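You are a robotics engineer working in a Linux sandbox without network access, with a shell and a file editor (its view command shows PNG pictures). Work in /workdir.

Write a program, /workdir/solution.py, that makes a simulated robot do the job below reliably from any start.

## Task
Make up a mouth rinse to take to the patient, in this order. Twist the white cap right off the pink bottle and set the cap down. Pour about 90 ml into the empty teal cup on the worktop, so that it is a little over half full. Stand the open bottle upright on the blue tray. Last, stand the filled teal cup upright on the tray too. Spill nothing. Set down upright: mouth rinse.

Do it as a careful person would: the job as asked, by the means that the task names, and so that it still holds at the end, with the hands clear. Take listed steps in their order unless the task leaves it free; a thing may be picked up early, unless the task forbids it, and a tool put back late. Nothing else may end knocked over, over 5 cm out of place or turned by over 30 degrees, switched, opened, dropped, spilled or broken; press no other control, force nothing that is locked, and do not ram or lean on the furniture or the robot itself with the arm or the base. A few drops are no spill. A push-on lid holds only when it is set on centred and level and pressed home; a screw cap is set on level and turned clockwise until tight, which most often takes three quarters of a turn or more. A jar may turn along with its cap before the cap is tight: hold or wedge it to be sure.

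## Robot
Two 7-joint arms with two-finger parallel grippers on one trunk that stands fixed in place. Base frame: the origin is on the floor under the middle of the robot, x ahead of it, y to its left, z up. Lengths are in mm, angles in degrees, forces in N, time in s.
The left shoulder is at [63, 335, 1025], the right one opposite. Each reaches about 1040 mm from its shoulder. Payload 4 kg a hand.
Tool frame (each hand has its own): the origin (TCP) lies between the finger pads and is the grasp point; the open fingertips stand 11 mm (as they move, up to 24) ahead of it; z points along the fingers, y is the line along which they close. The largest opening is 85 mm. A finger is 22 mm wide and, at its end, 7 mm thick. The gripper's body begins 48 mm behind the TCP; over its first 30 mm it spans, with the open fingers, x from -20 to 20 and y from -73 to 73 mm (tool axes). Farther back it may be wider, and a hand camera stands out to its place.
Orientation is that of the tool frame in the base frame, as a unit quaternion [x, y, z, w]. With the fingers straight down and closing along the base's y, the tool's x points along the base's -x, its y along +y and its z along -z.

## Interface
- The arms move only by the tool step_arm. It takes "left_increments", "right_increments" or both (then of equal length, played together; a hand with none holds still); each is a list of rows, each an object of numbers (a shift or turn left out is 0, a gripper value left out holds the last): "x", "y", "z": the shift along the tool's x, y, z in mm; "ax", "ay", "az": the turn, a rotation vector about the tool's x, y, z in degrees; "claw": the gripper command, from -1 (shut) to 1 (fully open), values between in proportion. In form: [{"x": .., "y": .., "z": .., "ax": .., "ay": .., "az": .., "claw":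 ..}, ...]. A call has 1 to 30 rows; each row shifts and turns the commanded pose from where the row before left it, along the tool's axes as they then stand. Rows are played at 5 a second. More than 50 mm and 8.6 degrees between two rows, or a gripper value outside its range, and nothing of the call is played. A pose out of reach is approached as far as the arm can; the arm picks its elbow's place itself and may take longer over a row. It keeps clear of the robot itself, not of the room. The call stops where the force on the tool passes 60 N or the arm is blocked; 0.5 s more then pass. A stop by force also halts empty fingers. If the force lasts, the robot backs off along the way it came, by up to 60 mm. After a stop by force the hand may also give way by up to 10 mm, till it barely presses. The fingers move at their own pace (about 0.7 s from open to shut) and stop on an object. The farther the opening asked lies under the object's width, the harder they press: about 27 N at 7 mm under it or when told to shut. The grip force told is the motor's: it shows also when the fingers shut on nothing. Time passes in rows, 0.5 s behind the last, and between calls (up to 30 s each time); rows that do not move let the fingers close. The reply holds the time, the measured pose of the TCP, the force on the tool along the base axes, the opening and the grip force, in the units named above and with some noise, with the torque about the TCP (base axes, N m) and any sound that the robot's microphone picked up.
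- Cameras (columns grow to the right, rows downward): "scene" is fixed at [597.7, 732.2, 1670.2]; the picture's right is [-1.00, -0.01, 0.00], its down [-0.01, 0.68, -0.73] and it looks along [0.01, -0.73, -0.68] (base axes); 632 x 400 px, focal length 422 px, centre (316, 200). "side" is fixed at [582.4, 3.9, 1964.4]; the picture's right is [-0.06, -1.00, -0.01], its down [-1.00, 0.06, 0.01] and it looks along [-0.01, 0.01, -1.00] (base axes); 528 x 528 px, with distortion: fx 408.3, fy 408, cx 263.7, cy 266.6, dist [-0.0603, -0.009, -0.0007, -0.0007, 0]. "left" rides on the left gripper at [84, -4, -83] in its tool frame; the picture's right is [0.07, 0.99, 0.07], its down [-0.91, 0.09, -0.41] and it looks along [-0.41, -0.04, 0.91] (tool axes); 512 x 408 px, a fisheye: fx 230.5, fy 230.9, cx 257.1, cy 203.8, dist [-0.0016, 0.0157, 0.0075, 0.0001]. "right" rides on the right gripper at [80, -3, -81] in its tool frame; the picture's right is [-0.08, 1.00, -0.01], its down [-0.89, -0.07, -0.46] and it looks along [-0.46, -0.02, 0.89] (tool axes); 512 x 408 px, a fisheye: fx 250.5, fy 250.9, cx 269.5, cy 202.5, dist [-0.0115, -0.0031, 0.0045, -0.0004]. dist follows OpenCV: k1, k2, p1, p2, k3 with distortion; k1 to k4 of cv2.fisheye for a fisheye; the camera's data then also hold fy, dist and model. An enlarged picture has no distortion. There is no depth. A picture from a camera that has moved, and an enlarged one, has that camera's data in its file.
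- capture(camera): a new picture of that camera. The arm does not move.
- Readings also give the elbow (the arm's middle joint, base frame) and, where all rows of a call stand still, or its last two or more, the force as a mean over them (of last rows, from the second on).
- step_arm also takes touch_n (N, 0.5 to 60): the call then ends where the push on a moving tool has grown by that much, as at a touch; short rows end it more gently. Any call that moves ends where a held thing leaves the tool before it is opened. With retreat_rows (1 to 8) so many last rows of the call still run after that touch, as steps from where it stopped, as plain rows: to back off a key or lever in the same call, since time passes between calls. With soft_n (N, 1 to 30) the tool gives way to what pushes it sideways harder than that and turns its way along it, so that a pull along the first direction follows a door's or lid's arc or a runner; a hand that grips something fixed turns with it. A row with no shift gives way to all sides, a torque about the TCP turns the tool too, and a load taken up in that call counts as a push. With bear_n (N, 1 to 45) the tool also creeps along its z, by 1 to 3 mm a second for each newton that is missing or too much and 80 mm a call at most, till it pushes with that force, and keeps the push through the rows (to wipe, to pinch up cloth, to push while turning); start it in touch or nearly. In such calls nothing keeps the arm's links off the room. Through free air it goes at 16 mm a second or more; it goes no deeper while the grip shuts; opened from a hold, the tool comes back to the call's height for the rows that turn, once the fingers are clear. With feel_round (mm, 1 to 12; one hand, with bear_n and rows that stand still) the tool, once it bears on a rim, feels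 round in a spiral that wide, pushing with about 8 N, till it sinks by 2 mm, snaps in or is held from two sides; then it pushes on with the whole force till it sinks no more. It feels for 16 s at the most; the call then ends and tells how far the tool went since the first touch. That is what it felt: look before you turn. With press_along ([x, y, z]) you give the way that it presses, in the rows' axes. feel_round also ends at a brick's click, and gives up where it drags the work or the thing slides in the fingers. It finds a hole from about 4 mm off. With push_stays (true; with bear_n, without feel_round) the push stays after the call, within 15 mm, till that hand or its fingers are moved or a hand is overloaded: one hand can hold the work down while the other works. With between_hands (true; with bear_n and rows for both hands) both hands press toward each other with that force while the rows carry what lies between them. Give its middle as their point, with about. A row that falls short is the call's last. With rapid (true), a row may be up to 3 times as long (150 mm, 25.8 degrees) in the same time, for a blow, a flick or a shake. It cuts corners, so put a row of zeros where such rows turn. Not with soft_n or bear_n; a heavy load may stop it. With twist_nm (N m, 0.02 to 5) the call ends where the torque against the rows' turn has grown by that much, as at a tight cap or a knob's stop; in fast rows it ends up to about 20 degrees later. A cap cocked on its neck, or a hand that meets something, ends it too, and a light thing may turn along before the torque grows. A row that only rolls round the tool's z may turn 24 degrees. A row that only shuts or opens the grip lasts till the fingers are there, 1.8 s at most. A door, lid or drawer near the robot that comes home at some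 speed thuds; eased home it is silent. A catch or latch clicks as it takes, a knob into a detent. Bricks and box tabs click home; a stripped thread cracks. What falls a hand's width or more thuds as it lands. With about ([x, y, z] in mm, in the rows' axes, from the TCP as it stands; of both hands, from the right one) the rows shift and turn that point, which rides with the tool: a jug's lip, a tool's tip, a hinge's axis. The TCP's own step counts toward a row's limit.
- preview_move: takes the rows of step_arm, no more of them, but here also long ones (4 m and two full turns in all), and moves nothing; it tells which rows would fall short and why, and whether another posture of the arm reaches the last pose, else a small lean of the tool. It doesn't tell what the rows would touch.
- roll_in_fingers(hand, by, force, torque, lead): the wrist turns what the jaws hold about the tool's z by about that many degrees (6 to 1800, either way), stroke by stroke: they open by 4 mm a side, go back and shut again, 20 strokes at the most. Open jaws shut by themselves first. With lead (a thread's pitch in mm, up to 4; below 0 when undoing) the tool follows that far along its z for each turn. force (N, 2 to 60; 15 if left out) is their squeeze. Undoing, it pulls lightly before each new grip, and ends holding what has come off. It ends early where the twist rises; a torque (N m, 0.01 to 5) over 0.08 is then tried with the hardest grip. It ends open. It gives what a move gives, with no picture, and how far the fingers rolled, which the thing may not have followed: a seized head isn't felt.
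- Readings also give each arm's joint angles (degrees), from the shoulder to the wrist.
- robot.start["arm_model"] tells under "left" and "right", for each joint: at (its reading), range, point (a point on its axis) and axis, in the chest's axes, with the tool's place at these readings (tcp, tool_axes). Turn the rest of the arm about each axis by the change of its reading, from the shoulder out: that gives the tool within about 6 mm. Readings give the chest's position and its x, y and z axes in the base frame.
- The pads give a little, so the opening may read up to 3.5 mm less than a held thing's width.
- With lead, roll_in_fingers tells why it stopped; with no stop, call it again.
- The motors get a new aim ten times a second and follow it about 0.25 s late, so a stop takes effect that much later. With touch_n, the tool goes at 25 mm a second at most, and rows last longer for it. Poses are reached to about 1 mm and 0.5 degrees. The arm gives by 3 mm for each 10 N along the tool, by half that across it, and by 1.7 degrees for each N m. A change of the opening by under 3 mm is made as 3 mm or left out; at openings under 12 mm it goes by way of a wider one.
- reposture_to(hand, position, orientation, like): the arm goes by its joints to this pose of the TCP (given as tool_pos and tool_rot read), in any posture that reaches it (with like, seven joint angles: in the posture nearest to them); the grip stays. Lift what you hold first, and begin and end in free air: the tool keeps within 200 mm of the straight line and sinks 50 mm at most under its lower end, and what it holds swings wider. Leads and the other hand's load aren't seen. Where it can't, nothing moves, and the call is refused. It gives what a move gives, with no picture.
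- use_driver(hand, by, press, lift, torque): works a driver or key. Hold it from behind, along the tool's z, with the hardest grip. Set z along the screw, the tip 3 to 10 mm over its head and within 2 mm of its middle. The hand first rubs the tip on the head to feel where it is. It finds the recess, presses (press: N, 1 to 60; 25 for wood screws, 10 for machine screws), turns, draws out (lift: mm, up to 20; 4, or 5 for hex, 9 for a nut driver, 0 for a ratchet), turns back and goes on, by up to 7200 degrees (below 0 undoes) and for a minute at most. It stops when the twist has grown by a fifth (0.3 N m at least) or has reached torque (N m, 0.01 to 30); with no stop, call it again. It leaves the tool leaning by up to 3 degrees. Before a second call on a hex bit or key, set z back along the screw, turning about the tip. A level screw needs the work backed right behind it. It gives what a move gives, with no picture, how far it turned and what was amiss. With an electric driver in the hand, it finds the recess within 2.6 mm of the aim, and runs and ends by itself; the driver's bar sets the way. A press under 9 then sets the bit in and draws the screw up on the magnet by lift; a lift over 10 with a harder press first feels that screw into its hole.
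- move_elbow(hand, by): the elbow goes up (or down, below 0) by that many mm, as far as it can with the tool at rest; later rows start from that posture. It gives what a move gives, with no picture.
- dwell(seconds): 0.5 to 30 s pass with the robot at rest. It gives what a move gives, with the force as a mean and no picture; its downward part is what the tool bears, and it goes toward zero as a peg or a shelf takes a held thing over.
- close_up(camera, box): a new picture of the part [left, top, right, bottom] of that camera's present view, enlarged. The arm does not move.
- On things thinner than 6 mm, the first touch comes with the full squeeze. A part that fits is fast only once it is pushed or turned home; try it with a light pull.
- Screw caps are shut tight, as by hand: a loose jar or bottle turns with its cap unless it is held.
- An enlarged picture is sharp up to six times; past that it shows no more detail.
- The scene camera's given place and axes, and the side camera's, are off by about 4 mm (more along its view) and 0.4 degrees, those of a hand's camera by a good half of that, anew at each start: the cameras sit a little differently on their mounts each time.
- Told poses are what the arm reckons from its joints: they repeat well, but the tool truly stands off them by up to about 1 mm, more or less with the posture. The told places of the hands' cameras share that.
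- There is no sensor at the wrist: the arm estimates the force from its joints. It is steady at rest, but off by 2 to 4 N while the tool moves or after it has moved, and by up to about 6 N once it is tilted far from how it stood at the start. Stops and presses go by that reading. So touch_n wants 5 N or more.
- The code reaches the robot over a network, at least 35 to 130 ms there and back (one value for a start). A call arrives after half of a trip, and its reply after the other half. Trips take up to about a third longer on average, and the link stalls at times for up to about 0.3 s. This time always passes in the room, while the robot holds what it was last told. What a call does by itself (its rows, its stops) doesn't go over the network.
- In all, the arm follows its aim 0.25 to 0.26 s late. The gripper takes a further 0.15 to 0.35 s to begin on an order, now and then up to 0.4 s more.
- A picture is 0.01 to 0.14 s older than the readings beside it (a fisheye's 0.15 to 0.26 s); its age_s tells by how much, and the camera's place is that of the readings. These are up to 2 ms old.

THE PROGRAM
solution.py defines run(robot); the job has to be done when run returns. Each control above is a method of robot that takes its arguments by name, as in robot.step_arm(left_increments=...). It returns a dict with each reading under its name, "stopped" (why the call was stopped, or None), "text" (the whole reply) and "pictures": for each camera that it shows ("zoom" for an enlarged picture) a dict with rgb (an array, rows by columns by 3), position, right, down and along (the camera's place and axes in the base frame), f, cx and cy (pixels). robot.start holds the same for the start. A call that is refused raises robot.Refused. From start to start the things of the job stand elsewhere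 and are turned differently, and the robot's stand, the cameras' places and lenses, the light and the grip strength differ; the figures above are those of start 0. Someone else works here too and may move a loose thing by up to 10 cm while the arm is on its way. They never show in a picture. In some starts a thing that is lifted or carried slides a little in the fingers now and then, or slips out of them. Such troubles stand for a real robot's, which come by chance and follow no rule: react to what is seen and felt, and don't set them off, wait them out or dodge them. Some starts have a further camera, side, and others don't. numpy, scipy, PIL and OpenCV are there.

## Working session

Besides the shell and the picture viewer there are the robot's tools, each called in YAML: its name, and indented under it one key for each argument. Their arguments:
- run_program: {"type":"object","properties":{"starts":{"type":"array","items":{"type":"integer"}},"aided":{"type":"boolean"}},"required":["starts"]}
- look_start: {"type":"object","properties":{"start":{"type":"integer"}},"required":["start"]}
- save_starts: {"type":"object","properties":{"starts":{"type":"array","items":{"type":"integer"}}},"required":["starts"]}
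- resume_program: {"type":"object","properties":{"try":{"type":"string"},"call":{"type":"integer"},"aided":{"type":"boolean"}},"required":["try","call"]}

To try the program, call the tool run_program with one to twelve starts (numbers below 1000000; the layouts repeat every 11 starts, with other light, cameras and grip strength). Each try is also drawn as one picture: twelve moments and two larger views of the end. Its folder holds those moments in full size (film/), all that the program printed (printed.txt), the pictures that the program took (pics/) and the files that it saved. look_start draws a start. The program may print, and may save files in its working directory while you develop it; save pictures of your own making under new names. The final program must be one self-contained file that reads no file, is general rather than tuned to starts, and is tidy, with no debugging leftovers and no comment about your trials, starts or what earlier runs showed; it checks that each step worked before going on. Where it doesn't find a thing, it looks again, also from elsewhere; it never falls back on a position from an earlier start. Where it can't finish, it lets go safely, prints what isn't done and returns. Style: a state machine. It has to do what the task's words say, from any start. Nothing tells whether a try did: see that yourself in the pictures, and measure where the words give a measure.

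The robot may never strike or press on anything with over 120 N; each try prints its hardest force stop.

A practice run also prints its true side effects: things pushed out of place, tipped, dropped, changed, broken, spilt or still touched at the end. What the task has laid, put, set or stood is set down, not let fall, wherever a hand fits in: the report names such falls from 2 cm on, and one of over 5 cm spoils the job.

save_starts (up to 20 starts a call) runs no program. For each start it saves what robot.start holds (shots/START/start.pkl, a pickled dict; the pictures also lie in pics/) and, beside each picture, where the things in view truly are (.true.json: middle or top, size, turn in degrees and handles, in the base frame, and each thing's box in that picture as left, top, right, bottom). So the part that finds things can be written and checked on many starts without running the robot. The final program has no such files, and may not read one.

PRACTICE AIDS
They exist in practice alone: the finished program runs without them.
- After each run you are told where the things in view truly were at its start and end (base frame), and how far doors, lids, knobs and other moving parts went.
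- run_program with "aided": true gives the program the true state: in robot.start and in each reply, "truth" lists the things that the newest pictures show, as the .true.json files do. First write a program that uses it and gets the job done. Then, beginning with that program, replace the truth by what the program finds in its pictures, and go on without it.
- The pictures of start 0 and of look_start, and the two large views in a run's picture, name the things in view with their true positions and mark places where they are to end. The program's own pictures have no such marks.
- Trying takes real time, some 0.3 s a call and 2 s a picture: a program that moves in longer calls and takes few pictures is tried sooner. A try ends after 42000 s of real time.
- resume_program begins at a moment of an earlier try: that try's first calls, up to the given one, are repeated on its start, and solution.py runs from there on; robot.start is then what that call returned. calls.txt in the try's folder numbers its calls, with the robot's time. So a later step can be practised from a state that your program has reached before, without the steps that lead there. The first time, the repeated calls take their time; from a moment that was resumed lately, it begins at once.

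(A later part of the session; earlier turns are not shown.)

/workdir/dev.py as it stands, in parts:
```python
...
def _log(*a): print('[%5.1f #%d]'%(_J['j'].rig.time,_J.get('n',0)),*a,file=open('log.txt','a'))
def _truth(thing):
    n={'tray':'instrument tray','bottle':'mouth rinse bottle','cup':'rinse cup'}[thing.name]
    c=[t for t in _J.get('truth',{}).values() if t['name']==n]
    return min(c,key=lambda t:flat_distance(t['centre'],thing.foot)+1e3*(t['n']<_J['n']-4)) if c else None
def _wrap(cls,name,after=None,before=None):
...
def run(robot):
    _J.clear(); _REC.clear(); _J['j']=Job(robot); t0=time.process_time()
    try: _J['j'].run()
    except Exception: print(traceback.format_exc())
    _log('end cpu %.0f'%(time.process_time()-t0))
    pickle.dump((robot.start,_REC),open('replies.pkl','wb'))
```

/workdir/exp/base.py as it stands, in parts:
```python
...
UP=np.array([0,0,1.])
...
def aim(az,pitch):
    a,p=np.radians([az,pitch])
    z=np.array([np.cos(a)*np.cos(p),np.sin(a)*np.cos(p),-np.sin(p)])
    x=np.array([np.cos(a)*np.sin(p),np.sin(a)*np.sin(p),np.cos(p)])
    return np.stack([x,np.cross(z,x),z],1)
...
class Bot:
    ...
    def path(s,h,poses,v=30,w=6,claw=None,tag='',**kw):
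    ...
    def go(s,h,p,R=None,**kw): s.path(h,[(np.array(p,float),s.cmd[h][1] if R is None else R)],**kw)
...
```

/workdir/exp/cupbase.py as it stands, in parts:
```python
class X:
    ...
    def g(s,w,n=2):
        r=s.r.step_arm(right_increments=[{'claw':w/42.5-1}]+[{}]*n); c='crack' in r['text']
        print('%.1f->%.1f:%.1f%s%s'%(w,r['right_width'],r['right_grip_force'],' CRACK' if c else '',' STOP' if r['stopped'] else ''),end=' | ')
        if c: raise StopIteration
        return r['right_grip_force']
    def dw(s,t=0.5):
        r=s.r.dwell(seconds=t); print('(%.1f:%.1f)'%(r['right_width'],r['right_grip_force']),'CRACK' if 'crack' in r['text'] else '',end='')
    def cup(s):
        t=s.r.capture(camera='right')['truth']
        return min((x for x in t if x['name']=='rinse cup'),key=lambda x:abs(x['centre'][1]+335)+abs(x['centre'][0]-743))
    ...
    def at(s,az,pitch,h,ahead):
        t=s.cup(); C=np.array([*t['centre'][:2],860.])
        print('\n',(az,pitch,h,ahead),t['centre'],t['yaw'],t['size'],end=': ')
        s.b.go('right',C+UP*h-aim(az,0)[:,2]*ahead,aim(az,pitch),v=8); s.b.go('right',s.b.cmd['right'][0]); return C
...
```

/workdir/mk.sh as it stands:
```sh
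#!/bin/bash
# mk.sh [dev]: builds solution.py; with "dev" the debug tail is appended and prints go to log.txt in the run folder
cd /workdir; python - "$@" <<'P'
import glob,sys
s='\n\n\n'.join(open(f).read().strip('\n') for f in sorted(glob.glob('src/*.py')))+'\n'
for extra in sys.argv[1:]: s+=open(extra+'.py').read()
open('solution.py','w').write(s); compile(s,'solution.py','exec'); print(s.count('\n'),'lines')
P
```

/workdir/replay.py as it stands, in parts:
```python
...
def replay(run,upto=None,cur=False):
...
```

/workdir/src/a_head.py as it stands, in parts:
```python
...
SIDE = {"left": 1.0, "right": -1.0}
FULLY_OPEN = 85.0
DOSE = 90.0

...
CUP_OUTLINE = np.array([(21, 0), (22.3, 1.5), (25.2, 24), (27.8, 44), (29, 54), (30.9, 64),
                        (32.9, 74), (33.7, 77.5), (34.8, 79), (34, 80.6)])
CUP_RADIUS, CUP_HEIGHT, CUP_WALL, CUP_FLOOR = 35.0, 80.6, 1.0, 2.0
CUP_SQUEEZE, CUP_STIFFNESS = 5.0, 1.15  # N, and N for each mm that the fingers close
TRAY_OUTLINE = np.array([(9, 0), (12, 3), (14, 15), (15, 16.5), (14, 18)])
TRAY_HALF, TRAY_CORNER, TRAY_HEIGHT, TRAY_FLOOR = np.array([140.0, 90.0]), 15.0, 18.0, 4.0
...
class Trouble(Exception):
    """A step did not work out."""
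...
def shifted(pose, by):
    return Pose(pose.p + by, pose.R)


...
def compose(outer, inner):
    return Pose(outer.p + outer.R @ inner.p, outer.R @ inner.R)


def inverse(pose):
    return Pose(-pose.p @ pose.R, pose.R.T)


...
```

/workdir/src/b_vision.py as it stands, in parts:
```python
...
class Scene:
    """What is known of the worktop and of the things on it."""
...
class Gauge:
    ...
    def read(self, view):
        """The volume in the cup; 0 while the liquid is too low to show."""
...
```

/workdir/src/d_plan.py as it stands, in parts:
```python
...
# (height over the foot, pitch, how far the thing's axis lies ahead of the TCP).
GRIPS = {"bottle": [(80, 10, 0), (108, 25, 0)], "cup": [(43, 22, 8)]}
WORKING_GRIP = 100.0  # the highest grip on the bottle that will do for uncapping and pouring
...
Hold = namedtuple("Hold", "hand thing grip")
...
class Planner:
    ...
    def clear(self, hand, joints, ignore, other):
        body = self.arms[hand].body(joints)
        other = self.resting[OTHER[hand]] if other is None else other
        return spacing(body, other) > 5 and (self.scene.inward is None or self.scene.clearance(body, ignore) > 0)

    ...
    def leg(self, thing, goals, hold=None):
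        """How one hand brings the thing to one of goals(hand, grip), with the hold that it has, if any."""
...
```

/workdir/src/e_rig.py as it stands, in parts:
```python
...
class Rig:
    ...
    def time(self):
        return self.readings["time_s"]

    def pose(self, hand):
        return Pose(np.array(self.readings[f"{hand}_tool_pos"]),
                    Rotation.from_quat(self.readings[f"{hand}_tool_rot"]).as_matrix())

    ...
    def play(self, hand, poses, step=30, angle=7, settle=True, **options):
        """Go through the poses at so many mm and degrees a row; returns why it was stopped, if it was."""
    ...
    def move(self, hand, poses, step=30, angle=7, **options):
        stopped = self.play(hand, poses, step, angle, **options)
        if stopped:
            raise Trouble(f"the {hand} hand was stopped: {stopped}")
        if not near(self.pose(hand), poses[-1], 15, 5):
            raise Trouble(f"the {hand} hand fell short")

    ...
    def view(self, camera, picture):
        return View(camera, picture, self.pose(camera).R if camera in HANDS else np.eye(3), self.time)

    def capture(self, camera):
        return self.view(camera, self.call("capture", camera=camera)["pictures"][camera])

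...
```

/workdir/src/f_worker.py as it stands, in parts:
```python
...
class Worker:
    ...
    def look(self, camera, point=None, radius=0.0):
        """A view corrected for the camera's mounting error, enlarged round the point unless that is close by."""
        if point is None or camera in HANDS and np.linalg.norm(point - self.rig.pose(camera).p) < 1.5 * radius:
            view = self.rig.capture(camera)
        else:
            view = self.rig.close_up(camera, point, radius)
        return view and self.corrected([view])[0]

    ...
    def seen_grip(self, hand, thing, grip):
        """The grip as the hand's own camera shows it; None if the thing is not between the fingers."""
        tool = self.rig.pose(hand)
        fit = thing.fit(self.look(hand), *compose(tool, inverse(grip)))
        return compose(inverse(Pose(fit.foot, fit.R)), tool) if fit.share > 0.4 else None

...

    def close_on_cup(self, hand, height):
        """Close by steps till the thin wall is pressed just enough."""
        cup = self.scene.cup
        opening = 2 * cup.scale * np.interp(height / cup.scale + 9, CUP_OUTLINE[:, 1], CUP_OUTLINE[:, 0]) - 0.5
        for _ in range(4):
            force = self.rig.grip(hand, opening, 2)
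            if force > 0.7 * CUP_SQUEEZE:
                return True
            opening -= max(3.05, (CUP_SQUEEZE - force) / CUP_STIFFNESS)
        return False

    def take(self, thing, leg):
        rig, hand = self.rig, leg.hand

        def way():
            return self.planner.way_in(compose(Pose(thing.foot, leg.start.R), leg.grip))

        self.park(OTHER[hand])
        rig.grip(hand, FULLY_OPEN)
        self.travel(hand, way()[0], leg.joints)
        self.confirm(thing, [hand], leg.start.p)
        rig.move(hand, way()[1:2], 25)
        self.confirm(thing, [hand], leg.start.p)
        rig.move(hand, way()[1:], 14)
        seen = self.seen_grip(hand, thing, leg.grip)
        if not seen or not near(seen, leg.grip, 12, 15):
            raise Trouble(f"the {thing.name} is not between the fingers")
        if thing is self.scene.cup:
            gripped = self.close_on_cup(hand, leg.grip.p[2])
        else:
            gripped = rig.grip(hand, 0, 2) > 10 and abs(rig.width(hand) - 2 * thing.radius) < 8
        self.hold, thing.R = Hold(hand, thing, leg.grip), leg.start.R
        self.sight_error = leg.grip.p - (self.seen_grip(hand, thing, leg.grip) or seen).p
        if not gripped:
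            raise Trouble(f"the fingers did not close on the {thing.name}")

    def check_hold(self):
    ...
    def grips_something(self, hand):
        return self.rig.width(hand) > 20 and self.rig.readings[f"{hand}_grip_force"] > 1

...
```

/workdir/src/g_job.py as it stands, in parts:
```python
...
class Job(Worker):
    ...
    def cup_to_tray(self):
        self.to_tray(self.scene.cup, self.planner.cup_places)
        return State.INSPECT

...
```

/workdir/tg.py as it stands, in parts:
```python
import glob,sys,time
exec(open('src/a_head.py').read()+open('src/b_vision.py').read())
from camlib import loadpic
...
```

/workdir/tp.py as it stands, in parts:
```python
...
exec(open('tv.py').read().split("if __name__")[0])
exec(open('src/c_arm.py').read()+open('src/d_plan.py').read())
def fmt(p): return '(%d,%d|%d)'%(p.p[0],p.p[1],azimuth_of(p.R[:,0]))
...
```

resume_program:
  try: "012_start9"
  call: 208
  aided: true

```text
start 9: the program ran to its end; ended at 325 s after 74 calls; force stops 0; side effects: the hand isn't clear of st rinse cup; picture: runs/017_start9/film.png
truly, at the start (base frame, mm): mouth rinse bottle middle [756.0, -6.0, 954.0], turned -51.0 degrees; rinse cup middle [743.0, -335.0, 900.0], turned 34.0 degrees; instrument tray middle [777.0, 395.0, 869.0], turned -26.0 degrees; lid middle [756.0, -6.0, 1043.0], turned -51.0 degrees
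truly, at the end (base frame, mm): mouth rinse bottle middle [827.0, 354.0, 958.0], turned -20.0 degrees; rinse cup middle [721.0, -340.0, 900.0], turned 30.0 degrees; instrument tray middle [777.0, 395.0, 869.0], turned -26.0 degrees; lid middle [631.0, -471.0, 868.0], turned 90.0 degrees; rinse cup middle [920.0, -418.0, 900.0], turned -88.0 degrees; deep cabinet top drawer middle [693.0, -131.0, 585.0], slid to 0.0 (shut 0.0, open 360.0); hypochlorite bottle middle [911.0, -706.0, 972.0], turned -172.0 degrees; alginate tub middle [620.0, -603.0, 561.0], turned -146.0 degrees
truly, parts that move: deep cabinet top drawer slides from 0 (shut) to 360 (open) mm: 0 at the start, 0 to 0 on the way, 0 at the end

 (0, 25, 28, 8) [743.0, -335.0, 900.0] 34.0 [71.0, 68.0, 81.0]: 62.0->62.1:0.1 | 56.0->56.0:0.0 | cradle h 54 [740.0, -336.0, 906.0] 7 1.1 None | 52.9->53.1:7.3 | (53.1:6.6) h 57 [739.0, -336.0, 905.0] 9 | 85.0->84.7:0.1 | 
 (9, 25, 28, 8) [733.0, -334.0, 900.0] 21.0 [71.0, 68.0, 81.0]: 62.0->62.1:0.1 | 56.0->56.0:0.1 | cradle h 40 [733.0, -335.0, 913.0] 0 0.5 None | 52.9->53.1:6.3 | (53.1:5.9) h 41 [734.0, -335.0, 912.0] 0 | 85.0->85.3:0.0 | 
 (18, 25, 28, 8) [733.0, -336.0, 900.0] 20.0 [71.0, 68.0, 81.0]: 62.0->62.3:0.0 | 56.0->56.3:0.3 | cradle h 54 [731.0, -337.0, 902.0] 7 0.7 None | 52.9->52.8:7.4 | (52.8:8.2) h 54 [731.0, -337.0, 902.0] 7 | 85.0->85.3:0.2 | 
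 (-9, 25, 28, 8) [726.0, -339.0, 900.0] 22.0 [71.0, 68.0, 81.0]: 62.0->62.3:0.1 | 56.0->56.3:0.1 | cradle h 55 [725.0, -339.0, 901.0] 3 1.1 None | 52.9->53.6:7.8 | (53.6:7.6) h 55 [725.0, -339.0, 901.0] 3 | 85.0->85.3:0.0 | 
 (-18, 25, 28, 8) [720.0, -338.0, 900.0] 30.0 [71.0, 68.0, 81.0]: 62.0->62.1:0.0 | 56.0->56.0:0.4 | cradle h 43 [721.0, -339.0, 909.0] 0 0.6 None | 52.9->53.1:5.8 | (53.1:6.4) h 45 [721.0, -339.0, 908.0] 0 | 85.0->85.3:0.0 | 
 (27, 25, 28, 8) [721.0, -339.0, 900.0] 30.0 [71.0, 68.0, 81.0]: 62.0->62.3:0.1 | 56.0->56.3:0.0 | cradle h 53 [721.0, -339.0, 901.0] 1 0.8 None | 52.9->53.6:7.7 | (53.6:7.4) h 52 [721.0, -339.0, 900.0] 1 | 85.0->85.3:0.1 |
```

```bash
cd /workdir && cat > exp/e11.py <<'E'
def main(x):
    b=x.b
    for az,ws in ((17,np.arange(58.5,53.4,-.5)),(0,np.arange(56,50.9,-.5))):
        C=x.at(az,22,42,8)
        for w in ws:
            x.r.step_arm(right_increments=[{'claw':70/42.5-1}]); x.g(w,2)
        x.g(85,1)
E
cat exp/base.py exp/cupbase.py exp/e11.py > solution.py
```

```text
(no output)
```

resume_program:
  try: "012_start9"
  call: 208
  aided: true

```text
start 9: the program ran to its end; ended at 314 s after 54 calls; force stops 0; side effects: the hand isn't clear of st rinse cup; picture: runs/018_start9/film.png
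truly, at the start (base frame, mm): mouth rinse bottle middle [756.0, -6.0, 954.0], turned -51.0 degrees; rinse cup middle [743.0, -335.0, 900.0], turned 34.0 degrees; instrument tray middle [777.0, 395.0, 869.0], turned -26.0 degrees; lid middle [756.0, -6.0, 1043.0], turned -51.0 degrees
truly, at the end (base frame, mm): mouth rinse bottle middle [827.0, 354.0, 958.0], turned -20.0 degrees; rinse cup middle [747.0, -335.0, 900.0], turned 34.0 degrees; instrument tray middle [777.0, 395.0, 869.0], turned -26.0 degrees; lid middle [631.0, -471.0, 868.0], turned 90.0 degrees; rinse cup middle [920.0, -418.0, 900.0], turned -88.0 degrees; deep cabinet top drawer middle [693.0, -131.0, 585.0], slid to 0.0 (shut 0.0, open 360.0); hypochlorite bottle middle [911.0, -706.0, 972.0], turned -172.0 degrees; alginate tub middle [620.0, -603.0, 561.0], turned -146.0 degrees
truly, parts that move: deep cabinet top drawer slides from 0 (shut) to 360 (open) mm: 0 at the start, 0 to 0 on the way, 0 at the end

 (17, 22, 42, 8) [743.0, -335.0, 900.0] 34.0 [71.0, 68.0, 81.0]: 58.5->58.9:0.0 | 58.0->58.0:0.1 | 57.5->58.0:0.0 | 57.0->56.8:0.9 | 56.5->57.1:0.6 | 56.0->56.3:1.8 | 55.5->55.7:2.7 | 55.0->54.8:5.8 | 54.5->55.1:4.2 | 54.0->54.8:5.7 | 53.5->54.5:6.2 | 85.0->85.3:0.1 | 
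 (0, 22, 42, 8) [744.0, -335.0, 900.0] 34.0 [71.0, 68.0, 81.0]: 56.0->56.0:0.0 | 55.5->56.0:0.2 | 55.0->55.1:1.1 | 54.5->55.1:1.0 | 54.0->54.5:1.5 | 53.5->53.6:2.5 | 53.0->52.5:5.8 | 52.5->53.1:4.9 | 52.0->52.8:5.1 | 51.5->52.5:5.9 | 51.0->51.9:6.3 | 85.0->85.3:0.1 |
```

```bash
cd /workdir && cat > exp/e11.py <<'E'
def main(x):
    b=x.b
    for w in (53.6,53.6,53.3,53,53.6,53):
        x.r.step_arm(right_increments=[{'claw':70/42.5-1}]); x.g(w,2)
    print()
    for w in (53.6,53.6,53.3,53,53.6,53):
      for d in (4.3,3.05):
        x.r.step_arm(right_increments=[{'claw':70/42.5-1}]); x.r.step_arm(right_increments=[{'claw':(w+d)/42.5-1},{},{}]); x.g(w,2)
E
cat exp/base.py exp/cupbase.py exp/e11.py > solution.py
```

```text
(no output)
```

resume_program:
  try: "012_start9"
  call: 208
  aided: true

```text
start 9: the program ran to its end; ended at 247 s after 4 calls; force stops 0; side effects: st rinse cup broken; the hand isn't clear of st rinse cup; picture: runs/019_start9/film.png
truly, at the start (base frame, mm): mouth rinse bottle middle [756.0, -6.0, 954.0], turned -51.0 degrees; rinse cup middle [743.0, -335.0, 900.0], turned 34.0 degrees; instrument tray middle [777.0, 395.0, 869.0], turned -26.0 degrees; lid middle [756.0, -6.0, 1043.0], turned -51.0 degrees
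truly, at the end (base frame, mm): mouth rinse bottle middle [827.0, 354.0, 958.0], turned -20.0 degrees; rinse cup middle [744.0, -336.0, 900.0], turned 34.0 degrees; instrument tray middle [777.0, 395.0, 869.0], turned -26.0 degrees; lid middle [631.0, -471.0, 868.0], turned 90.0 degrees; rinse cup middle [920.0, -418.0, 900.0], turned -88.0 degrees; deep cabinet top drawer middle [693.0, -131.0, 585.0], slid to 0.0 (shut 0.0, open 360.0); hypochlorite bottle middle [911.0, -706.0, 972.0], turned -172.0 degrees; alginate tub middle [620.0, -603.0, 561.0], turned -146.0 degrees
truly, parts that move: deep cabinet top drawer slides from 0 (shut) to 360 (open) mm: 0 at the start, 0 to 0 on the way, 0 at the end
53.6->55.1:0.0 CRACK STOP |
```

```bash
cd /workdir && cat >> exp/cupbase.py <<'E'
def trial_pose(x,rng,pitch=22,hs=(38,44),ahs=(4,12),az=None):
    t=x.cup(); C=np.array([*t['centre'][:2],860.])
    az=rng.uniform(-18,18) if az is None else az; h=rng.uniform(*hs); ah=rng.uniform(*ahs)
    x.b.go('right',C+UP*h-aim(az,0)[:,2]*ah+aim(az,0)[:,1]*rng.uniform(-1.5,1.5),aim(az,pitch),v=8)
    rel=(az-t['yaw']+34+18)%36-18
    d=np.interp(h+8.6,[24,44,54,64],[50.5,55.6,58,61.7])*np.cos(np.radians(18-abs(rel)))**.8
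    print('\nrel%.0f h%.0f a%.0f d%.1f'%(rel,h,ah,d),end=' '); return d
E
cat > exp/e11.py <<'E'
def main(x):
    import os; rng=np.random.default_rng(int(time.time()*1000)+os.urandom(1)[0])
    for i in range(16):
        d=trial_pose(x,rng); x.g(d-2.3,2); x.r.step_arm(right_increments=[{'claw':75/42.5-1}])
E
cat exp/base.py exp/cupbase.py exp/e11.py > solution.py
```

```text
(no output)
```

resume_program:
  try: "012_start9"
  call: 208
  aided: true

```text
start 9: the program ran to its end; ended at 312 s after 66 calls; force stops 0; side effects: the hand isn't clear of st rinse cup; picture: runs/020_start9/film.png
truly, at the start (base frame, mm): mouth rinse bottle middle [756.0, -6.0, 954.0], turned -51.0 degrees; rinse cup middle [743.0, -335.0, 900.0], turned 34.0 degrees; instrument tray middle [777.0, 395.0, 869.0], turned -26.0 degrees; lid middle [756.0, -6.0, 1043.0], turned -51.0 degrees
truly, at the end (base frame, mm): mouth rinse bottle middle [827.0, 354.0, 958.0], turned -20.0 degrees; rinse cup middle [749.0, -340.0, 900.0], turned 33.0 degrees; instrument tray middle [777.0, 395.0, 869.0], turned -26.0 degrees; lid middle [631.0, -471.0, 868.0], turned 90.0 degrees; rinse cup middle [920.0, -418.0, 900.0], turned -88.0 degrees; deep cabinet top drawer middle [693.0, -131.0, 585.0], slid to 0.0 (shut 0.0, open 360.0); hypochlorite bottle middle [911.0, -706.0, 972.0], turned -172.0 degrees; alginate tub middle [620.0, -603.0, 561.0], turned -146.0 degrees
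truly, parts that move: deep cabinet top drawer slides from 0 (shut) to 360 (open) mm: 0 at the start, 0 to 0 on the way, 0 at the end

rel-1 h41 a11 d54.8 52.5->51.6:6.6 | 
rel-10 h43 a5 d56.9 54.6->55.1:3.6 | 
rel-1 h42 a11 d55.0 52.7->53.1:2.9 | 
rel-16 h41 a10 d57.0 54.7->54.5:5.6 | 
rel-13 h41 a10 d56.8 54.5->53.9:5.5 | 
rel18 h41 a8 d56.9 54.6->55.1:3.3 | 
rel0 h42 a7 d54.8 52.5->52.8:5.3 | 
rel-4 h39 a11 d55.0 52.7->52.8:2.5 | 
rel15 h42 a9 d57.2 54.9->55.1:3.8 | 
rel7 h40 a8 d55.7 53.4->53.6:4.3 | 
rel-10 h39 a6 d55.9 53.6->53.9:2.5 | 
rel7 h42 a8 d56.5 54.2->54.8:4.3 | 
rel-12 h41 a7 d56.8 54.5->54.8:4.0 | 
rel2 h40 a5 d54.9 52.6->53.1:3.3 | 
rel10 h43 a4 d57.0 54.7->54.5:7.1 | 
rel14 h39 a10 d56.4 54.1->54.5:3.9 |
```

resume_program:
  try: "012_start9"
  call: 208
  aided: true

```text
start 9: the program ran to its end; ended at 301 s after 57 calls; force stops 0; side effects: st rinse cup broken; the hand isn't clear of st rinse cup; picture: runs/021_start9/film.png
truly, at the start (base frame, mm): mouth rinse bottle middle [756.0, -6.0, 954.0], turned -51.0 degrees; rinse cup middle [743.0, -335.0, 900.0], turned 34.0 degrees; instrument tray middle [777.0, 395.0, 869.0], turned -26.0 degrees; lid middle [756.0, -6.0, 1043.0], turned -51.0 degrees
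truly, at the end (base frame, mm): mouth rinse bottle middle [827.0, 354.0, 958.0], turned -20.0 degrees; rinse cup middle [749.0, -340.0, 900.0], turned 31.0 degrees; instrument tray middle [777.0, 395.0, 869.0], turned -26.0 degrees; lid middle [631.0, -471.0, 868.0], turned 90.0 degrees; rinse cup middle [920.0, -418.0, 900.0], turned -88.0 degrees; deep cabinet top drawer middle [693.0, -131.0, 585.0], slid to 0.0 (shut 0.0, open 360.0); hypochlorite bottle middle [911.0, -706.0, 972.0], turned -172.0 degrees; alginate tub middle [620.0, -603.0, 561.0], turned -146.0 degrees
truly, parts that move: deep cabinet top drawer slides from 0 (shut) to 360 (open) mm: 0 at the start, 0 to 0 on the way, 0 at the end

rel0 h39 a10 d54.2 51.9->52.5:3.3 | 
rel-17 h41 a10 d56.8 54.5->55.1:3.5 | 
rel6 h44 a8 d56.6 54.3->53.6:6.8 | 
rel-3 h43 a9 d55.7 53.4->53.6:1.9 | 
rel-1 h42 a8 d55.0 52.7->53.1:3.2 | 
rel5 h39 a9 d55.3 53.0->53.6:3.4 | 
rel15 h43 a5 d57.3 55.0->55.7:3.1 | 
rel-0 h39 a6 d54.3 52.0->51.6:6.9 | 
rel-1 h41 a9 d55.0 52.7->52.5:5.6 | 
rel-5 h43 a10 d56.4 54.1->54.5:2.1 | 
rel-8 h41 a6 d56.4 54.1->54.5:2.7 | 
rel1 h39 a5 d54.6 52.3->52.8:3.4 | 
rel-8 h43 a12 d56.6 54.3->53.6:5.4 | 
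rel-4 h39 a5 d55.1 52.8->53.6:0.8 CRACK STOP |
```

```bash
cd /workdir && cat > exp/e11.py <<'E'
def main(x):
    for w in (55.2,55,55.5,54.6,55.2):
        x.r.step_arm(right_increments=[{'claw':70/42.5-1}]); x.g(w,2); x.g(w-3.05,2); print()
E
cat exp/base.py exp/cupbase.py exp/e11.py > solution.py
```

```text
(no output)
```

resume_program:
  try: "012_start9"
  call: 208
  aided: true

```text
start 9: the program ran to its end; ended at 265 s after 17 calls; force stops 0; side effects: st rinse cup is still touched; picture: runs/022_start9/film.png
truly, at the start (base frame, mm): mouth rinse bottle middle [756.0, -6.0, 954.0], turned -51.0 degrees; rinse cup middle [743.0, -335.0, 900.0], turned 34.0 degrees; instrument tray middle [777.0, 395.0, 869.0], turned -26.0 degrees; lid middle [756.0, -6.0, 1043.0], turned -51.0 degrees
truly, at the end (base frame, mm): mouth rinse bottle middle [827.0, 354.0, 958.0], turned -20.0 degrees; rinse cup middle [745.0, -336.0, 900.0], turned 34.0 degrees; instrument tray middle [777.0, 395.0, 869.0], turned -26.0 degrees; lid middle [631.0, -471.0, 868.0], turned 90.0 degrees; rinse cup middle [920.0, -418.0, 900.0], turned -88.0 degrees; deep cabinet top drawer middle [693.0, -131.0, 585.0], slid to 0.0 (shut 0.0, open 360.0); hypochlorite bottle middle [911.0, -706.0, 972.0], turned -172.0 degrees; alginate tub middle [620.0, -603.0, 561.0], turned -146.0 degrees
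truly, parts that move: deep cabinet top drawer slides from 0 (shut) to 360 (open) mm: 0 at the start, 0 to 0 on the way, 0 at the end
55.2->55.1:0.7 | 52.2->52.8:4.6 | 
55.0->55.7:0.0 | 52.0->52.5:5.1 | 
55.5->55.1:0.2 | 52.5->52.8:4.1 | 
54.6->54.8:0.9 | 51.6->51.9:7.2 | 
55.2->55.7:0.2 | 52.2->51.9:6.5 |
```

```bash
cd /workdir && cat > exp/e11.py <<'E'
def main(x):
    import os; rng=np.random.default_rng(int.from_bytes(os.urandom(4),'big'))
    log=open('trials.txt','w'); R=x.r; x.cup()
    def g(w,n=1):
        r=R.step_arm(right_increments=[{'claw':w/42.5-1}]+[{}]*n); x.last=r; return r
    g(75)
    for i in range(150):
        t=min((u for u in x.last['truth'] if u['name']=='rinse cup'),key=lambda u:abs(u['centre'][1]+335)+abs(u['centre'][0]-743))
        C=np.array([*t['centre'][:2],860.]); az=rng.uniform(-18,18); h=rng.uniform(34,44); ah=rng.uniform(3,12); pitch=rng.uniform(21,25); off=rng.uniform(-1.5,1.5)
        x.b.go('right',C+UP*h-aim(az,0)[:,2]*ah+aim(az,0)[:,1]*off,aim(az,pitch),v=10,w=8)
        rel=(az-t['yaw']+34+18)%36-18
        d=np.interp(h+8.6,[24,44,54,64],[50.5,55.6,58,61.7])*np.cos(np.radians(18-abs(rel)))**.8
        w=d+rng.uniform(0,.6); seq=[]
        while True:
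            r=g(w,2); f=r['right_grip_force']; seq.append((round(d-w,1),f)); c='crack' in r['text']
            if c or f>=1.3 or d-w>5: break
            g(w+3.1); w-=.6
        line='%d rel%.0f h%.0f a%.0f p%.0f o%.1f %s %s'%(i,rel,h,ah,pitch,off,' '.join('%s:%s'%s for s in seq),'CRACK' if c else '')
        print(line,file=log,flush=True)
        if c: break
        g(72)
    print(line)
E
cat exp/base.py exp/cupbase.py exp/e11.py > solution.py
```

```text
(no output)
```

resume_program:
  try: "012_start9"
  call: 208
  aided: true

```text
start 9: the program ran to its end; ended at 313 s after 55 calls; force stops 0; side effects: st rinse cup broken; the hand isn't clear of st rinse cup; picture: runs/023_start9/film.png
truly, at the start (base frame, mm): mouth rinse bottle middle [756.0, -6.0, 954.0], turned -51.0 degrees; rinse cup middle [743.0, -335.0, 900.0], turned 34.0 degrees; instrument tray middle [777.0, 395.0, 869.0], turned -26.0 degrees; lid middle [756.0, -6.0, 1043.0], turned -51.0 degrees
truly, at the end (base frame, mm): mouth rinse bottle middle [827.0, 354.0, 958.0], turned -20.0 degrees; rinse cup middle [746.0, -338.0, 900.0], turned 31.0 degrees; instrument tray middle [777.0, 395.0, 869.0], turned -26.0 degrees; lid middle [631.0, -471.0, 868.0], turned 90.0 degrees; rinse cup middle [920.0, -418.0, 900.0], turned -88.0 degrees; deep cabinet top drawer middle [693.0, -131.0, 585.0], slid to 0.0 (shut 0.0, open 360.0); hypochlorite bottle middle [911.0, -706.0, 972.0], turned -172.0 degrees; alginate tub middle [620.0, -603.0, 561.0], turned -146.0 degrees
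truly, parts that move: deep cabinet top drawer slides from 0 (shut) to 360 (open) mm: 0 at the start, 0 to 0 on the way, 0 at the end
5 rel-15 h40 a9 p25 o-0.9 -0.4:0.1 0.2:0.3 0.8:0.8 1.4:0.4 2.0:0.0 CRACK
```

```bash
cd /workdir; head -40 runs/023*/trials.txt
```

```text
0 rel-2 h39 a6 p24 o-0.3 -0.2:0.1 0.4:0.0 1.0:0.6 1.6:1.7 
1 rel-10 h34 a4 p22 o1.1 -0.1:0.0 0.5:1.0 1.1:1.4 
2 rel-18 h40 a10 p22 o0.8 -0.3:0.3 0.3:0.5 0.9:1.6 
3 rel-5 h35 a7 p22 o-1.0 -0.4:0.3 0.2:0.0 0.8:0.1 1.4:0.9 2.0:1.6 
4 rel6 h41 a8 p21 o1.1 -0.1:0.0 0.5:0.8 1.1:2.0 
5 rel-15 h40 a9 p25 o-0.9 -0.4:0.1 0.2:0.3 0.8:0.8 1.4:0.4 2.0:0.0 CRACK
```

```bash
cd /workdir && cat > exp/e12.py <<'E'
def main(x):
    import os; rng=np.random.default_rng(int.from_bytes(os.urandom(4),'big'))
    log=open('trials.txt','w'); R=x.r; x.cup(); seq=[]; d=0
    def g(w,n=1,note=False):
        r=R.step_arm(right_increments=[{'claw':w/42.5-1}]+[{}]*n); dt=r['time_s']-x.last['time_s'] if hasattr(x,'last') else 0; x.last=r; c='crack' in r['text']
        if note or c: seq.append('%.1f(%+.1f):%s'%(d-w,r['right_width']-w,r['right_grip_force']))
        if c: print(head,*seq,'CRACK',dt,r['stopped'],r['text'][-300:]); raise StopIteration
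        return r['right_grip_force']
    def cup(r=None): return min((u for u in (r or x.last)['truth'] if u['name']=='rinse cup'),key=lambda u:abs(u['centre'][1]+335)+abs(u['centre'][0]-743))
    g(75)
    for i in range(N):
        t=cup(); seq=[]
        C=np.array([*t['centre'][:2],860.]); az=rng.uniform(-18,18); h=rng.uniform(*HS); ah=rng.uniform(*AH); pitch=rng.uniform(*PI); off=rng.uniform(-1.5,1.5)
        x.b.go('right',C+UP*h-aim(az,0)[:,2]*ah+aim(az,0)[:,1]*off,aim(az,pitch),v=10,w=8)
        rel=(az-t['yaw']+34+18)%36-18
        d=np.interp(h+8.6,[24,44,54,64],[50.5,55.6,58,61.7])*np.cos(np.radians(18-abs(rel)))**.8
        head='%d rel%.0f h%.0f a%.0f p%.0f o%.1f'%(i,rel,h,ah,pitch,off)
        strategy(x,g,d,rng,seq,cup)
        print(head,*seq,file=log,flush=True)
        g(72)
    print('no crack in',N)
E
cat > exp/e11.py <<'E'
N,HS,AH,PI=80,(34,44),(3,12),(21,25)
def strategy(x,g,d,rng,seq,cup):
    w=d+rng.uniform(-.5,.3); g(w,2,1); g(w-3.05,2,1)
E
cat exp/base.py exp/cupbase.py exp/e12.py exp/e11.py > solution.py
```

```text
(no output)
```

resume_program:
  try: "012_start9"
  call: 208
  aided: true

```text
start 9: the program ran to its end; ended at 272 s after 23 calls; force stops 0; side effects: st rinse cup broken; the hand isn't clear of st rinse cup; picture: runs/024_start9/film.png
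truly, at the start (base frame, mm): mouth rinse bottle middle [756.0, -6.0, 954.0], turned -51.0 degrees; rinse cup middle [743.0, -335.0, 900.0], turned 34.0 degrees; instrument tray middle [777.0, 395.0, 869.0], turned -26.0 degrees; lid middle [756.0, -6.0, 1043.0], turned -51.0 degrees
truly, at the end (base frame, mm): mouth rinse bottle middle [827.0, 354.0, 958.0], turned -20.0 degrees; rinse cup middle [748.0, -335.0, 900.0], turned 35.0 degrees; instrument tray middle [777.0, 395.0, 869.0], turned -26.0 degrees; lid middle [631.0, -471.0, 868.0], turned 90.0 degrees; rinse cup middle [920.0, -418.0, 900.0], turned -88.0 degrees; deep cabinet top drawer middle [693.0, -131.0, 585.0], slid to 0.0 (shut 0.0, open 360.0); hypochlorite bottle middle [911.0, -706.0, 972.0], turned -172.0 degrees; alginate tub middle [620.0, -603.0, 561.0], turned -146.0 degrees
truly, parts that move: deep cabinet top drawer slides from 0 (shut) to 360 (open) mm: 0 at the start, 0 to 0 on the way, 0 at the end
4 rel-2 h35 a6 p21 o0.8 -0.2(+0.3):0.0 2.8(-0.3):0.3 CRACK 1.8999999999999773 stopped in row 3 (right hand): the held thing left the tool; the commanded pose is now the measured one 2, -327.1, 1312.0]
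right joints allow a turn about the tool's z of: [310.0, -320.0]
chest position: [0.1, -0.0, 1024.7]
chest axes: [[1.0, 0.0, 0.0], [0.0, 1.0, 0.0], [0.0, 0.0, 1.0]]
heard: crack
stopped in row 3 (right hand): the held thing left the tool; the commanded pose is now the measured one
```

```bash
cd /workdir; head -30 runs/024*/trials.txt
```

```text
0 rel-2 h38 a5 p22 o0.5 -0.1(+0.3):0.1 3.0(-0.1):6.5
1 rel-17 h43 a10 p22 o-1.4 0.2(-0.1):0.7 3.2(+0.4):6.6
2 rel-14 h34 a12 p24 o0.1 0.4(-0.0):0.6 3.4(+0.1):6.8
3 rel-15 h37 a4 p25 o-0.1 0.2(-0.0):0.4 3.3(+0.1):7.6
```

```bash
cd /workdir && cat > exp/e11.py <<'E'
def main(x):
    R=x.r
    def p(r): print(r['time_s'],r['right_width'],r['right_grip_force'],r['right_ft_force'],r['right_tool_pos'],'crack' in r['text'],r['stopped'],[(u['centre'],u['size'],u['tilt']) for u in r['truth'] if u['name']=='rinse cup'][0])
    p(R.step_arm(right_increments=[{'claw':70/42.5-1}]))
    p(R.step_arm(right_increments=[{'claw':53.6/42.5-1,'y':0.02}]))
    for i in range(4): p(R.dwell(seconds=.5))
    R.capture(camera='right')
E
cat exp/base.py exp/cupbase.py exp/e11.py > solution.py
```

```text
(no output)
```

resume_program:
  try: "012_start9"
  call: 208
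  aided: true

```text
start 9: the program ran to its end; ended at 251 s after 9 calls; force stops 0; side effects: st rinse cup broken; the hand isn't clear of st rinse cup; picture: runs/025_start9/film.png
truly, at the start (base frame, mm): mouth rinse bottle middle [756.0, -6.0, 954.0], turned -51.0 degrees; rinse cup middle [743.0, -335.0, 900.0], turned 34.0 degrees; instrument tray middle [777.0, 395.0, 869.0], turned -26.0 degrees; lid middle [756.0, -6.0, 1043.0], turned -51.0 degrees
truly, at the end (base frame, mm): mouth rinse bottle middle [827.0, 354.0, 958.0], turned -20.0 degrees; rinse cup middle [744.0, -336.0, 900.0], turned 34.0 degrees; instrument tray middle [777.0, 395.0, 869.0], turned -26.0 degrees; lid middle [631.0, -471.0, 868.0], turned 90.0 degrees; rinse cup middle [920.0, -418.0, 900.0], turned -88.0 degrees; deep cabinet top drawer middle [693.0, -131.0, 585.0], slid to 0.0 (shut 0.0, open 360.0); hypochlorite bottle middle [911.0, -706.0, 972.0], turned -172.0 degrees; alginate tub middle [620.0, -603.0, 561.0], turned -146.0 degrees
truly, parts that move: deep cabinet top drawer slides from 0 (shut) to 360 (open) mm: 0 at the start, 0 to 0 on the way, 0 at the end
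244.9 69.9 0.0 [-0.4, 2.8, 0.4] [736.3, -335.2, 901.7] False None ([743.0, -335.0, 900.0], [71.0, 68.0, 81.0], 0)
246.1 48.7 39.8 [-0.2, 2.7, 3.1] [736.4, -334.8, 902.6] False None ([744.0, -336.0, 900.0], [71.0, 68.0, 81.0], 0)
247.2 55.1 0.0 [-0.9, 1.6, 1.2] [736.1, -334.9, 901.6] True None ([744.0, -336.0, 900.0], [71.0, 68.0, 81.0], 0)
248.3 55.1 0.0 [-1.0, 1.7, 1.2] [736.2, -334.9, 901.7] False None ([744.0, -336.0, 900.0], [71.0, 68.0, 81.0], 0)
249.4 55.1 0.1 [-0.8, 1.6, 1.2] [736.1, -334.9, 901.6] False None ([744.0, -336.0, 900.0], [71.0, 68.0, 81.0], 0)
250.4 55.1 0.0 [-1.0, 1.7, 1.2] [736.1, -334.9, 901.6] False None ([744.0, -336.0, 900.0], [71.0, 68.0, 81.0], 0)
```

```bash
cd /workdir
cat > exp/e11.py <<'E'
N,HS,AH,PI=60,(34,44),(3,12),(21,25)
def strategy(x,g,d,rng,seq,cup):
    g(d-rng.uniform(4,5.5),3,1)
E
cat exp/base.py exp/cupbase.py exp/e12.py exp/e11.py > solution.py
```

```text
(no output)
```

resume_program:
  try: "012_start9"
  call: 208
  aided: true

```text
start 9: the program ran to its end; ended at 261 s after 15 calls; force stops 0; side effects: st rinse cup broken; the hand isn't clear of st rinse cup; picture: runs/026_start9/film.png
truly, at the start (base frame, mm): mouth rinse bottle middle [756.0, -6.0, 954.0], turned -51.0 degrees; rinse cup middle [743.0, -335.0, 900.0], turned 34.0 degrees; instrument tray middle [777.0, 395.0, 869.0], turned -26.0 degrees; lid middle [756.0, -6.0, 1043.0], turned -51.0 degrees
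truly, at the end (base frame, mm): mouth rinse bottle middle [827.0, 354.0, 958.0], turned -20.0 degrees; rinse cup middle [746.0, -333.0, 900.0], turned 34.0 degrees; instrument tray middle [777.0, 395.0, 869.0], turned -26.0 degrees; lid middle [631.0, -471.0, 868.0], turned 90.0 degrees; rinse cup middle [920.0, -418.0, 900.0], turned -88.0 degrees; deep cabinet top drawer middle [693.0, -131.0, 585.0], slid to 0.0 (shut 0.0, open 360.0); hypochlorite bottle middle [911.0, -706.0, 972.0], turned -172.0 degrees; alginate tub middle [620.0, -603.0, 561.0], turned -146.0 degrees
truly, parts that move: deep cabinet top drawer slides from 0 (shut) to 360 (open) mm: 0 at the start, 0 to 0 on the way, 0 at the end
3 rel5 h44 a9 p23 o-0.9 4.6(+0.8):0.0 CRACK 3.3000000000000114 stopped in row 4 (right hand): the held thing left the tool; the commanded pose is now the measured one 2, -323.1, 1323.0]
right joints allow a turn about the tool's z of: [320.0, -320.0]
chest position: [0.1, -0.0, 1024.7]
chest axes: [[1.0, 0.0, 0.0], [0.0, 1.0, 0.0], [0.0, 0.0, 1.0]]
heard: crack
stopped in row 4 (right hand): the held thing left the tool; the commanded pose is now the measured one
```

```bash
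cd /workdir; cat runs/026*/trials.txt | awk '{printf "%s %s %s | ", $2,$4,$7} END {print ""}'
```

```text
rel-7 a8 4.4(+1.0):7.1 | rel-14 a5 4.1(+1.3):6.4 | rel-5 a8 4.1(-0.8):7.7 | 
```

```bash
cd /workdir && cat > exp/e11.py <<'E'
N,HS,AH,PI=40,(34,44),(3,12),(21,25)
def strategy(x,g,d,rng,seq,cup):
    w=d+.5
    while g(w,1)<.6 and d-w<8: g(w+3.1,0); w-=.4
    seq.append('touch %.1f(%+.1f):%s'%(d-w,x.last['right_width']-w,x.last['right_grip_force']))
    g(w-3.05,3,1)
E
sed -i "s/,r\['stopped'\],r\['text'\]\[-300:\])/)/" exp/e12.py
cat exp/base.py exp/cupbase.py exp/e12.py exp/e11.py > solution.py
```

```text
(no output)
```

resume_program:
  try: "012_start9"
  call: 208
  aided: true

```text
start 9: the program ran to its end; ended at 646 s after 307 calls; force stops 0; side effects: st rinse cup broken; st rinse cup is still touched; picture: runs/027_start9/film.png
truly, at the start (base frame, mm): mouth rinse bottle middle [756.0, -6.0, 954.0], turned -51.0 degrees; rinse cup middle [743.0, -335.0, 900.0], turned 34.0 degrees; instrument tray middle [777.0, 395.0, 869.0], turned -26.0 degrees; lid middle [756.0, -6.0, 1043.0], turned -51.0 degrees
truly, at the end (base frame, mm): mouth rinse bottle middle [827.0, 354.0, 958.0], turned -20.0 degrees; rinse cup middle [756.0, -341.0, 900.0], turned 32.0 degrees; instrument tray middle [777.0, 395.0, 869.0], turned -26.0 degrees; lid middle [631.0, -471.0, 868.0], turned 90.0 degrees; rinse cup middle [920.0, -418.0, 900.0], turned -88.0 degrees; deep cabinet top drawer middle [693.0, -131.0, 585.0], slid to 0.0 (shut 0.0, open 360.0); hypochlorite bottle middle [911.0, -706.0, 972.0], turned -172.0 degrees; alginate tub middle [620.0, -603.0, 561.0], turned -146.0 degrees
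truly, parts that move: deep cabinet top drawer slides from 0 (shut) to 360 (open) mm: 0 at the start, 0 to 0 on the way, 0 at the end
20 rel-0 h37 a10 p22 o-0.8 touch 3.5(+0.1):1.0 6.5(+0.3):8.5 CRACK 1.7000000000000455
```

```bash
cd /workdir; cat runs/027*/trials.txt
```

```text
0 rel13 h37 a4 p22 o1.1 touch -0.1(+0.0):0.8 2.9(+0.2):6.6
1 rel-8 h39 a4 p25 o-0.7 touch 0.7(+0.5):0.8 3.7(+0.4):7.1
2 rel-11 h34 a11 p21 o0.8 touch 0.7(-0.4):0.6 3.7(+0.0):7.2
3 rel12 h35 a5 p21 o-1.2 touch 0.3(-0.2):0.8 3.3(-0.1):6.3
4 rel-11 h41 a12 p23 o-0.0 touch 1.9(+0.2):0.9 4.9(+0.3):7.4
5 rel7 h37 a8 p22 o-0.4 touch -0.1(+0.5):0.6 2.9(-0.6):5.9
6 rel9 h37 a5 p22 o0.7 touch 1.1(+0.3):0.9 4.1(+0.4):6.8
7 rel15 h38 a8 p23 o1.3 touch 1.9(+0.2):1.1 4.9(+0.4):7.5
8 rel15 h38 a7 p24 o-0.6 touch 1.9(-0.3):0.8 4.9(+0.2):7.5
9 rel3 h38 a8 p22 o1.1 touch 1.9(-0.0):0.6 4.9(+0.1):7.4
10 rel10 h43 a12 p24 o-0.1 touch -0.1(-0.2):0.7 2.9(-0.0):1.0
11 rel-14 h40 a11 p22 o0.9 touch 2.7(-0.0):0.9 5.7(+0.4):7.9
12 rel-7 h36 a6 p23 o-1.2 touch -0.5(+0.7):0.6 2.5(+0.5):0.1
13 rel18 h42 a8 p24 o0.4 touch 2.7(+0.1):1.1 5.7(+1.1):5.8
14 rel-1 h42 a12 p22 o0.9 touch 0.7(+0.3):0.8 3.7(+0.5):0.8
15 rel-8 h38 a9 p25 o-0.3 touch 3.5(+0.4):1.0 6.5(+0.5):7.5
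16 rel4 h40 a8 p23 o-0.7 touch 0.7(+0.5):0.6 3.7(-1.1):5.2
17 rel-13 h42 a7 p22 o-0.9 touch 3.5(-0.3):1.3 6.5(+0.4):7.6
18 rel13 h42 a9 p24 o-1.0 touch 3.9(+0.4):0.9 6.9(+0.7):7.7
19 rel13 h40 a10 p24 o-1.2 touch 2.7(+0.7):0.6 5.7(+0.0):6.9
```

```bash
cd /workdir && cat > exp/e11.py <<'E'
def main(x):
    x.g(70,0); x.g(51.6,3); x.dw(3)
E
cat exp/base.py exp/cupbase.py exp/e11.py > solution.py
```

```text
(no output)
```

resume_program:
  try: "012_start9"
  call: 208
  aided: true

```text
start 9: the program ran to its end; ended at 247 s after 4 calls; force stops 0; side effects: st rinse cup broken; the hand isn't clear of st rinse cup; picture: runs/028_start9/film.png
truly, at the start (base frame, mm): mouth rinse bottle middle [756.0, -6.0, 954.0], turned -51.0 degrees; rinse cup middle [743.0, -335.0, 900.0], turned 34.0 degrees; instrument tray middle [777.0, 395.0, 869.0], turned -26.0 degrees; lid middle [756.0, -6.0, 1043.0], turned -51.0 degrees
truly, at the end (base frame, mm): mouth rinse bottle middle [827.0, 354.0, 958.0], turned -20.0 degrees; rinse cup middle [745.0, -336.0, 900.0], turned 35.0 degrees; instrument tray middle [777.0, 395.0, 869.0], turned -26.0 degrees; lid middle [631.0, -471.0, 868.0], turned 90.0 degrees; rinse cup middle [920.0, -418.0, 900.0], turned -88.0 degrees; deep cabinet top drawer middle [693.0, -131.0, 585.0], slid to 0.0 (shut 0.0, open 360.0); hypochlorite bottle middle [911.0, -706.0, 972.0], turned -172.0 degrees; alginate tub middle [620.0, -603.0, 561.0], turned -146.0 degrees
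truly, parts that move: deep cabinet top drawer slides from 0 (shut) to 360 (open) mm: 0 at the start, 0 to 0 on the way, 0 at the end
70.0->69.9:0.0 | 51.6->51.9:0.0 CRACK STOP |
```

```bash
cd /workdir
python - <<'P'
import re
p='src/f_worker.py'; s=open(p).read()
a=s.index('    def close_on_cup'); b=s.index('    def take')
s=s[:a]+'''    def cradle(self, hand, grip):
        """Grip the thin cup without a blow: the fingers rise into its taper till it stirs, and then squeeze a little.

        Returns the grip, or None if the cup never stirs.
        """
        rig, cup, low = self.rig, self.scene.cup, self.rig.pose(hand)
        foot, R = compose(low, inverse(grip))
        width = 2 * cup.scale * np.interp((grip.p[2] + 9) / cup.scale, CUP_OUTLINE[:, 1], CUP_OUTLINE[:, 0])
        for opening in width + CUP_PLAY - FINGER_STEP * np.arange(3):
            rig.grip(hand, opening, 2)
            still = cup.fit(self.look(hand), foot, R).foot
            for rise in np.arange(2, 25, 2):
                rig.play(hand, [shifted(low, rise * UP)], 2)
                stir = (cup.fit(self.look(hand), still, R).foot - still) @ R
                if np.hypot(stir[0], stir[2]) > 1.5:
                    rig.play(hand, [shifted(low, (rise - 1.5) * UP)], 2)
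                    rig.grip(hand, opening - FINGER_STEP, 2)
                    return shifted(grip, (rise - 2) * UP)
            rig.move(hand, [low], 8)
        return None

'''+s[b:]
s=s.replace('''            gripped = self.close_on_cup(hand, leg.grip.p[2])
        else:
            gripped = rig.grip(hand, 0, 2) > 10 and abs(rig.width(hand) - 2 * thing.radius) < 8
        self.hold, thing.R = Hold(hand, thing, leg.grip), leg.start.R
        self.sight_error = leg.grip.p - (self.seen_grip(hand, thing, leg.grip) or seen).p
        if not gripped:
            raise Trouble(f"the fingers did not close on the {thing.name}")
''','''            grip = self.cradle(hand, leg.grip)
        else:
            grip = rig.grip(hand, 0, 2) > 10 and abs(rig.width(hand) - 2 * thing.radius) < 8 and leg.grip
        if not grip or not self.grips_something(hand):
            raise Trouble(f"the fingers did not close on the {thing.name}")
        self.hold, thing.R = Hold(hand, thing, grip), leg.start.R
        self.sight_error = leg.grip.p - seen.p
''')
open(p,'w').write(s)
p='src/a_head.py'; s=open(p).read()
s=s.replace('CUP_SQUEEZE, CUP_STIFFNESS = 5.0, 1.15  # N, and N for each mm that the fingers close\n','CUP_PLAY = 1.5  # by how much the fingers stay wider than the cup as they close round it\n')
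s=s.replace('FULLY_OPEN = 85.0\n','FULLY_OPEN, FINGER_STEP = 85.0, 3.05  # the widest opening, and the least change of it\n')
open(p,'w').write(s)
p='src/d_plan.py'; s=open(p).read()
s=s.replace('"cup": [(43, 22, 8)]','"cup": [(28, 28, 10)]')
open(p,'w').write(s)
P
cat > res.py <<'E'


# ================= RESUME TAIL (./mk.sh dev res exp/xNN; the experiment sets RES=(run,call) and main(job,robot)) =================
def run(robot):
    import sys; sys.path.insert(0,'/workdir'); import replay, io, contextlib
    with contextlib.redirect_stdout(io.StringIO()): old,ns=replay.replay(*RES)
    for o in (old,old.rig,old.scene,old.planner,*old.scene.things,*old.rig.arms.values()): o.__class__=globals()[type(o).__name__]
    robot.start=old.rig.robot.start; old.rig.robot=robot
    for k,v in Job(robot).__dict__.items(): old.__dict__.setdefault(k,v)
    for k,v in Scene().__dict__.items(): old.scene.__dict__.setdefault(k,v)
    _J.clear(); _REC.clear(); _J['j']=old; _J['n']=RES[1]
    try: main(old,robot)
    except Exception: print(traceback.format_exc())
    pickle.dump((robot.start,_REC),open('replies.pkl','wb'))
E
cat > exp/x1.py <<'E'
RES=('012_start9',200)
def _fit2(self,r,view,foot,R,axes=()):
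    t=_truth(self)
    if _J.get('cr'): _log('   cr tcp %.1f'%(_J['j'].rig.pose(view.camera).p[2]-860),r.foot.round(1),'%.2f'%r.share,_J['j'].rig.readings[view.camera+'_grip_force'],t['centre'],t['tilt'])
_wrap(Thing,'fit',_fit2)
_wrap(Worker,'cradle',lambda *a:_J.update(cr=0),lambda *a:_J.update(cr=1))
def main(job,robot):
    job.cup_to_tray()
E
./mk.sh dev res exp/x1
```

```text
1779 lines
```

resume_program:
  try: "012_start9"
  call: 200
  aided: true

```text
start 9: the program ran to its end; ended at 245 s after 3 calls; force stops 0; side effects: none; picture: runs/029_start9/film.png
truly, at the start (base frame, mm): mouth rinse bottle middle [756.0, -6.0, 954.0], turned -51.0 degrees; rinse cup middle [743.0, -335.0, 900.0], turned 34.0 degrees; instrument tray middle [777.0, 395.0, 869.0], turned -26.0 degrees; lid middle [756.0, -6.0, 1043.0], turned -51.0 degrees
truly, at the end (base frame, mm): mouth rinse bottle middle [827.0, 354.0, 958.0], turned -20.0 degrees; rinse cup middle [743.0, -335.0, 900.0], turned 34.0 degrees; instrument tray middle [777.0, 395.0, 869.0], turned -26.0 degrees; lid middle [631.0, -471.0, 868.0], turned 90.0 degrees
truly, parts that move: surgical motor test button slides from 0 (shut) to 3 (open) mm: -0 at the start, -0 to -0 on the way, -0 at the end; deep cabinet top drawer slides from 0 (shut) to 360 (open) mm: 0 at the start, 0 to 0 on the way, 0 at the end; exam trolley top drawer slides from 0 (shut) to 310 (open) mm: 0 at the start, 0 to 0 on the way, 0 at the end; exam trolley fourth drawer slides from 0 (shut) to 310 (open) mm: 0 at the start, 0 to 0 on the way, 0 at the end
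Traceback (most recent call last):
  File "solution.py", line 1769, in run
    try: main(old,robot)
         ~~~~^^^^^^^^^^^
  File "solution.py", line 1779, in main
    job.cup_to_tray()
    ~~~~~~~~~~~~~~~^^
  File "solution.py", line 1713, in g
    r=f(self,*a,**k)
  File "solution.py", line 1673, in cup_to_tray
    self.to_tray(self.scene.cup, self.planner.cup_places)
    ~~~~~~~~~~~~^^^^^^^^^^^^^^^^^^^^^^^^^^^^^^^^^^^^^^^^^
  File "solution.py", line 1680, in to_tray
    raise Trouble(f"there is no way to bring the {thing.name} to the tray")
<run_path>.Trouble: there is no way to bring the cup to the tray
```

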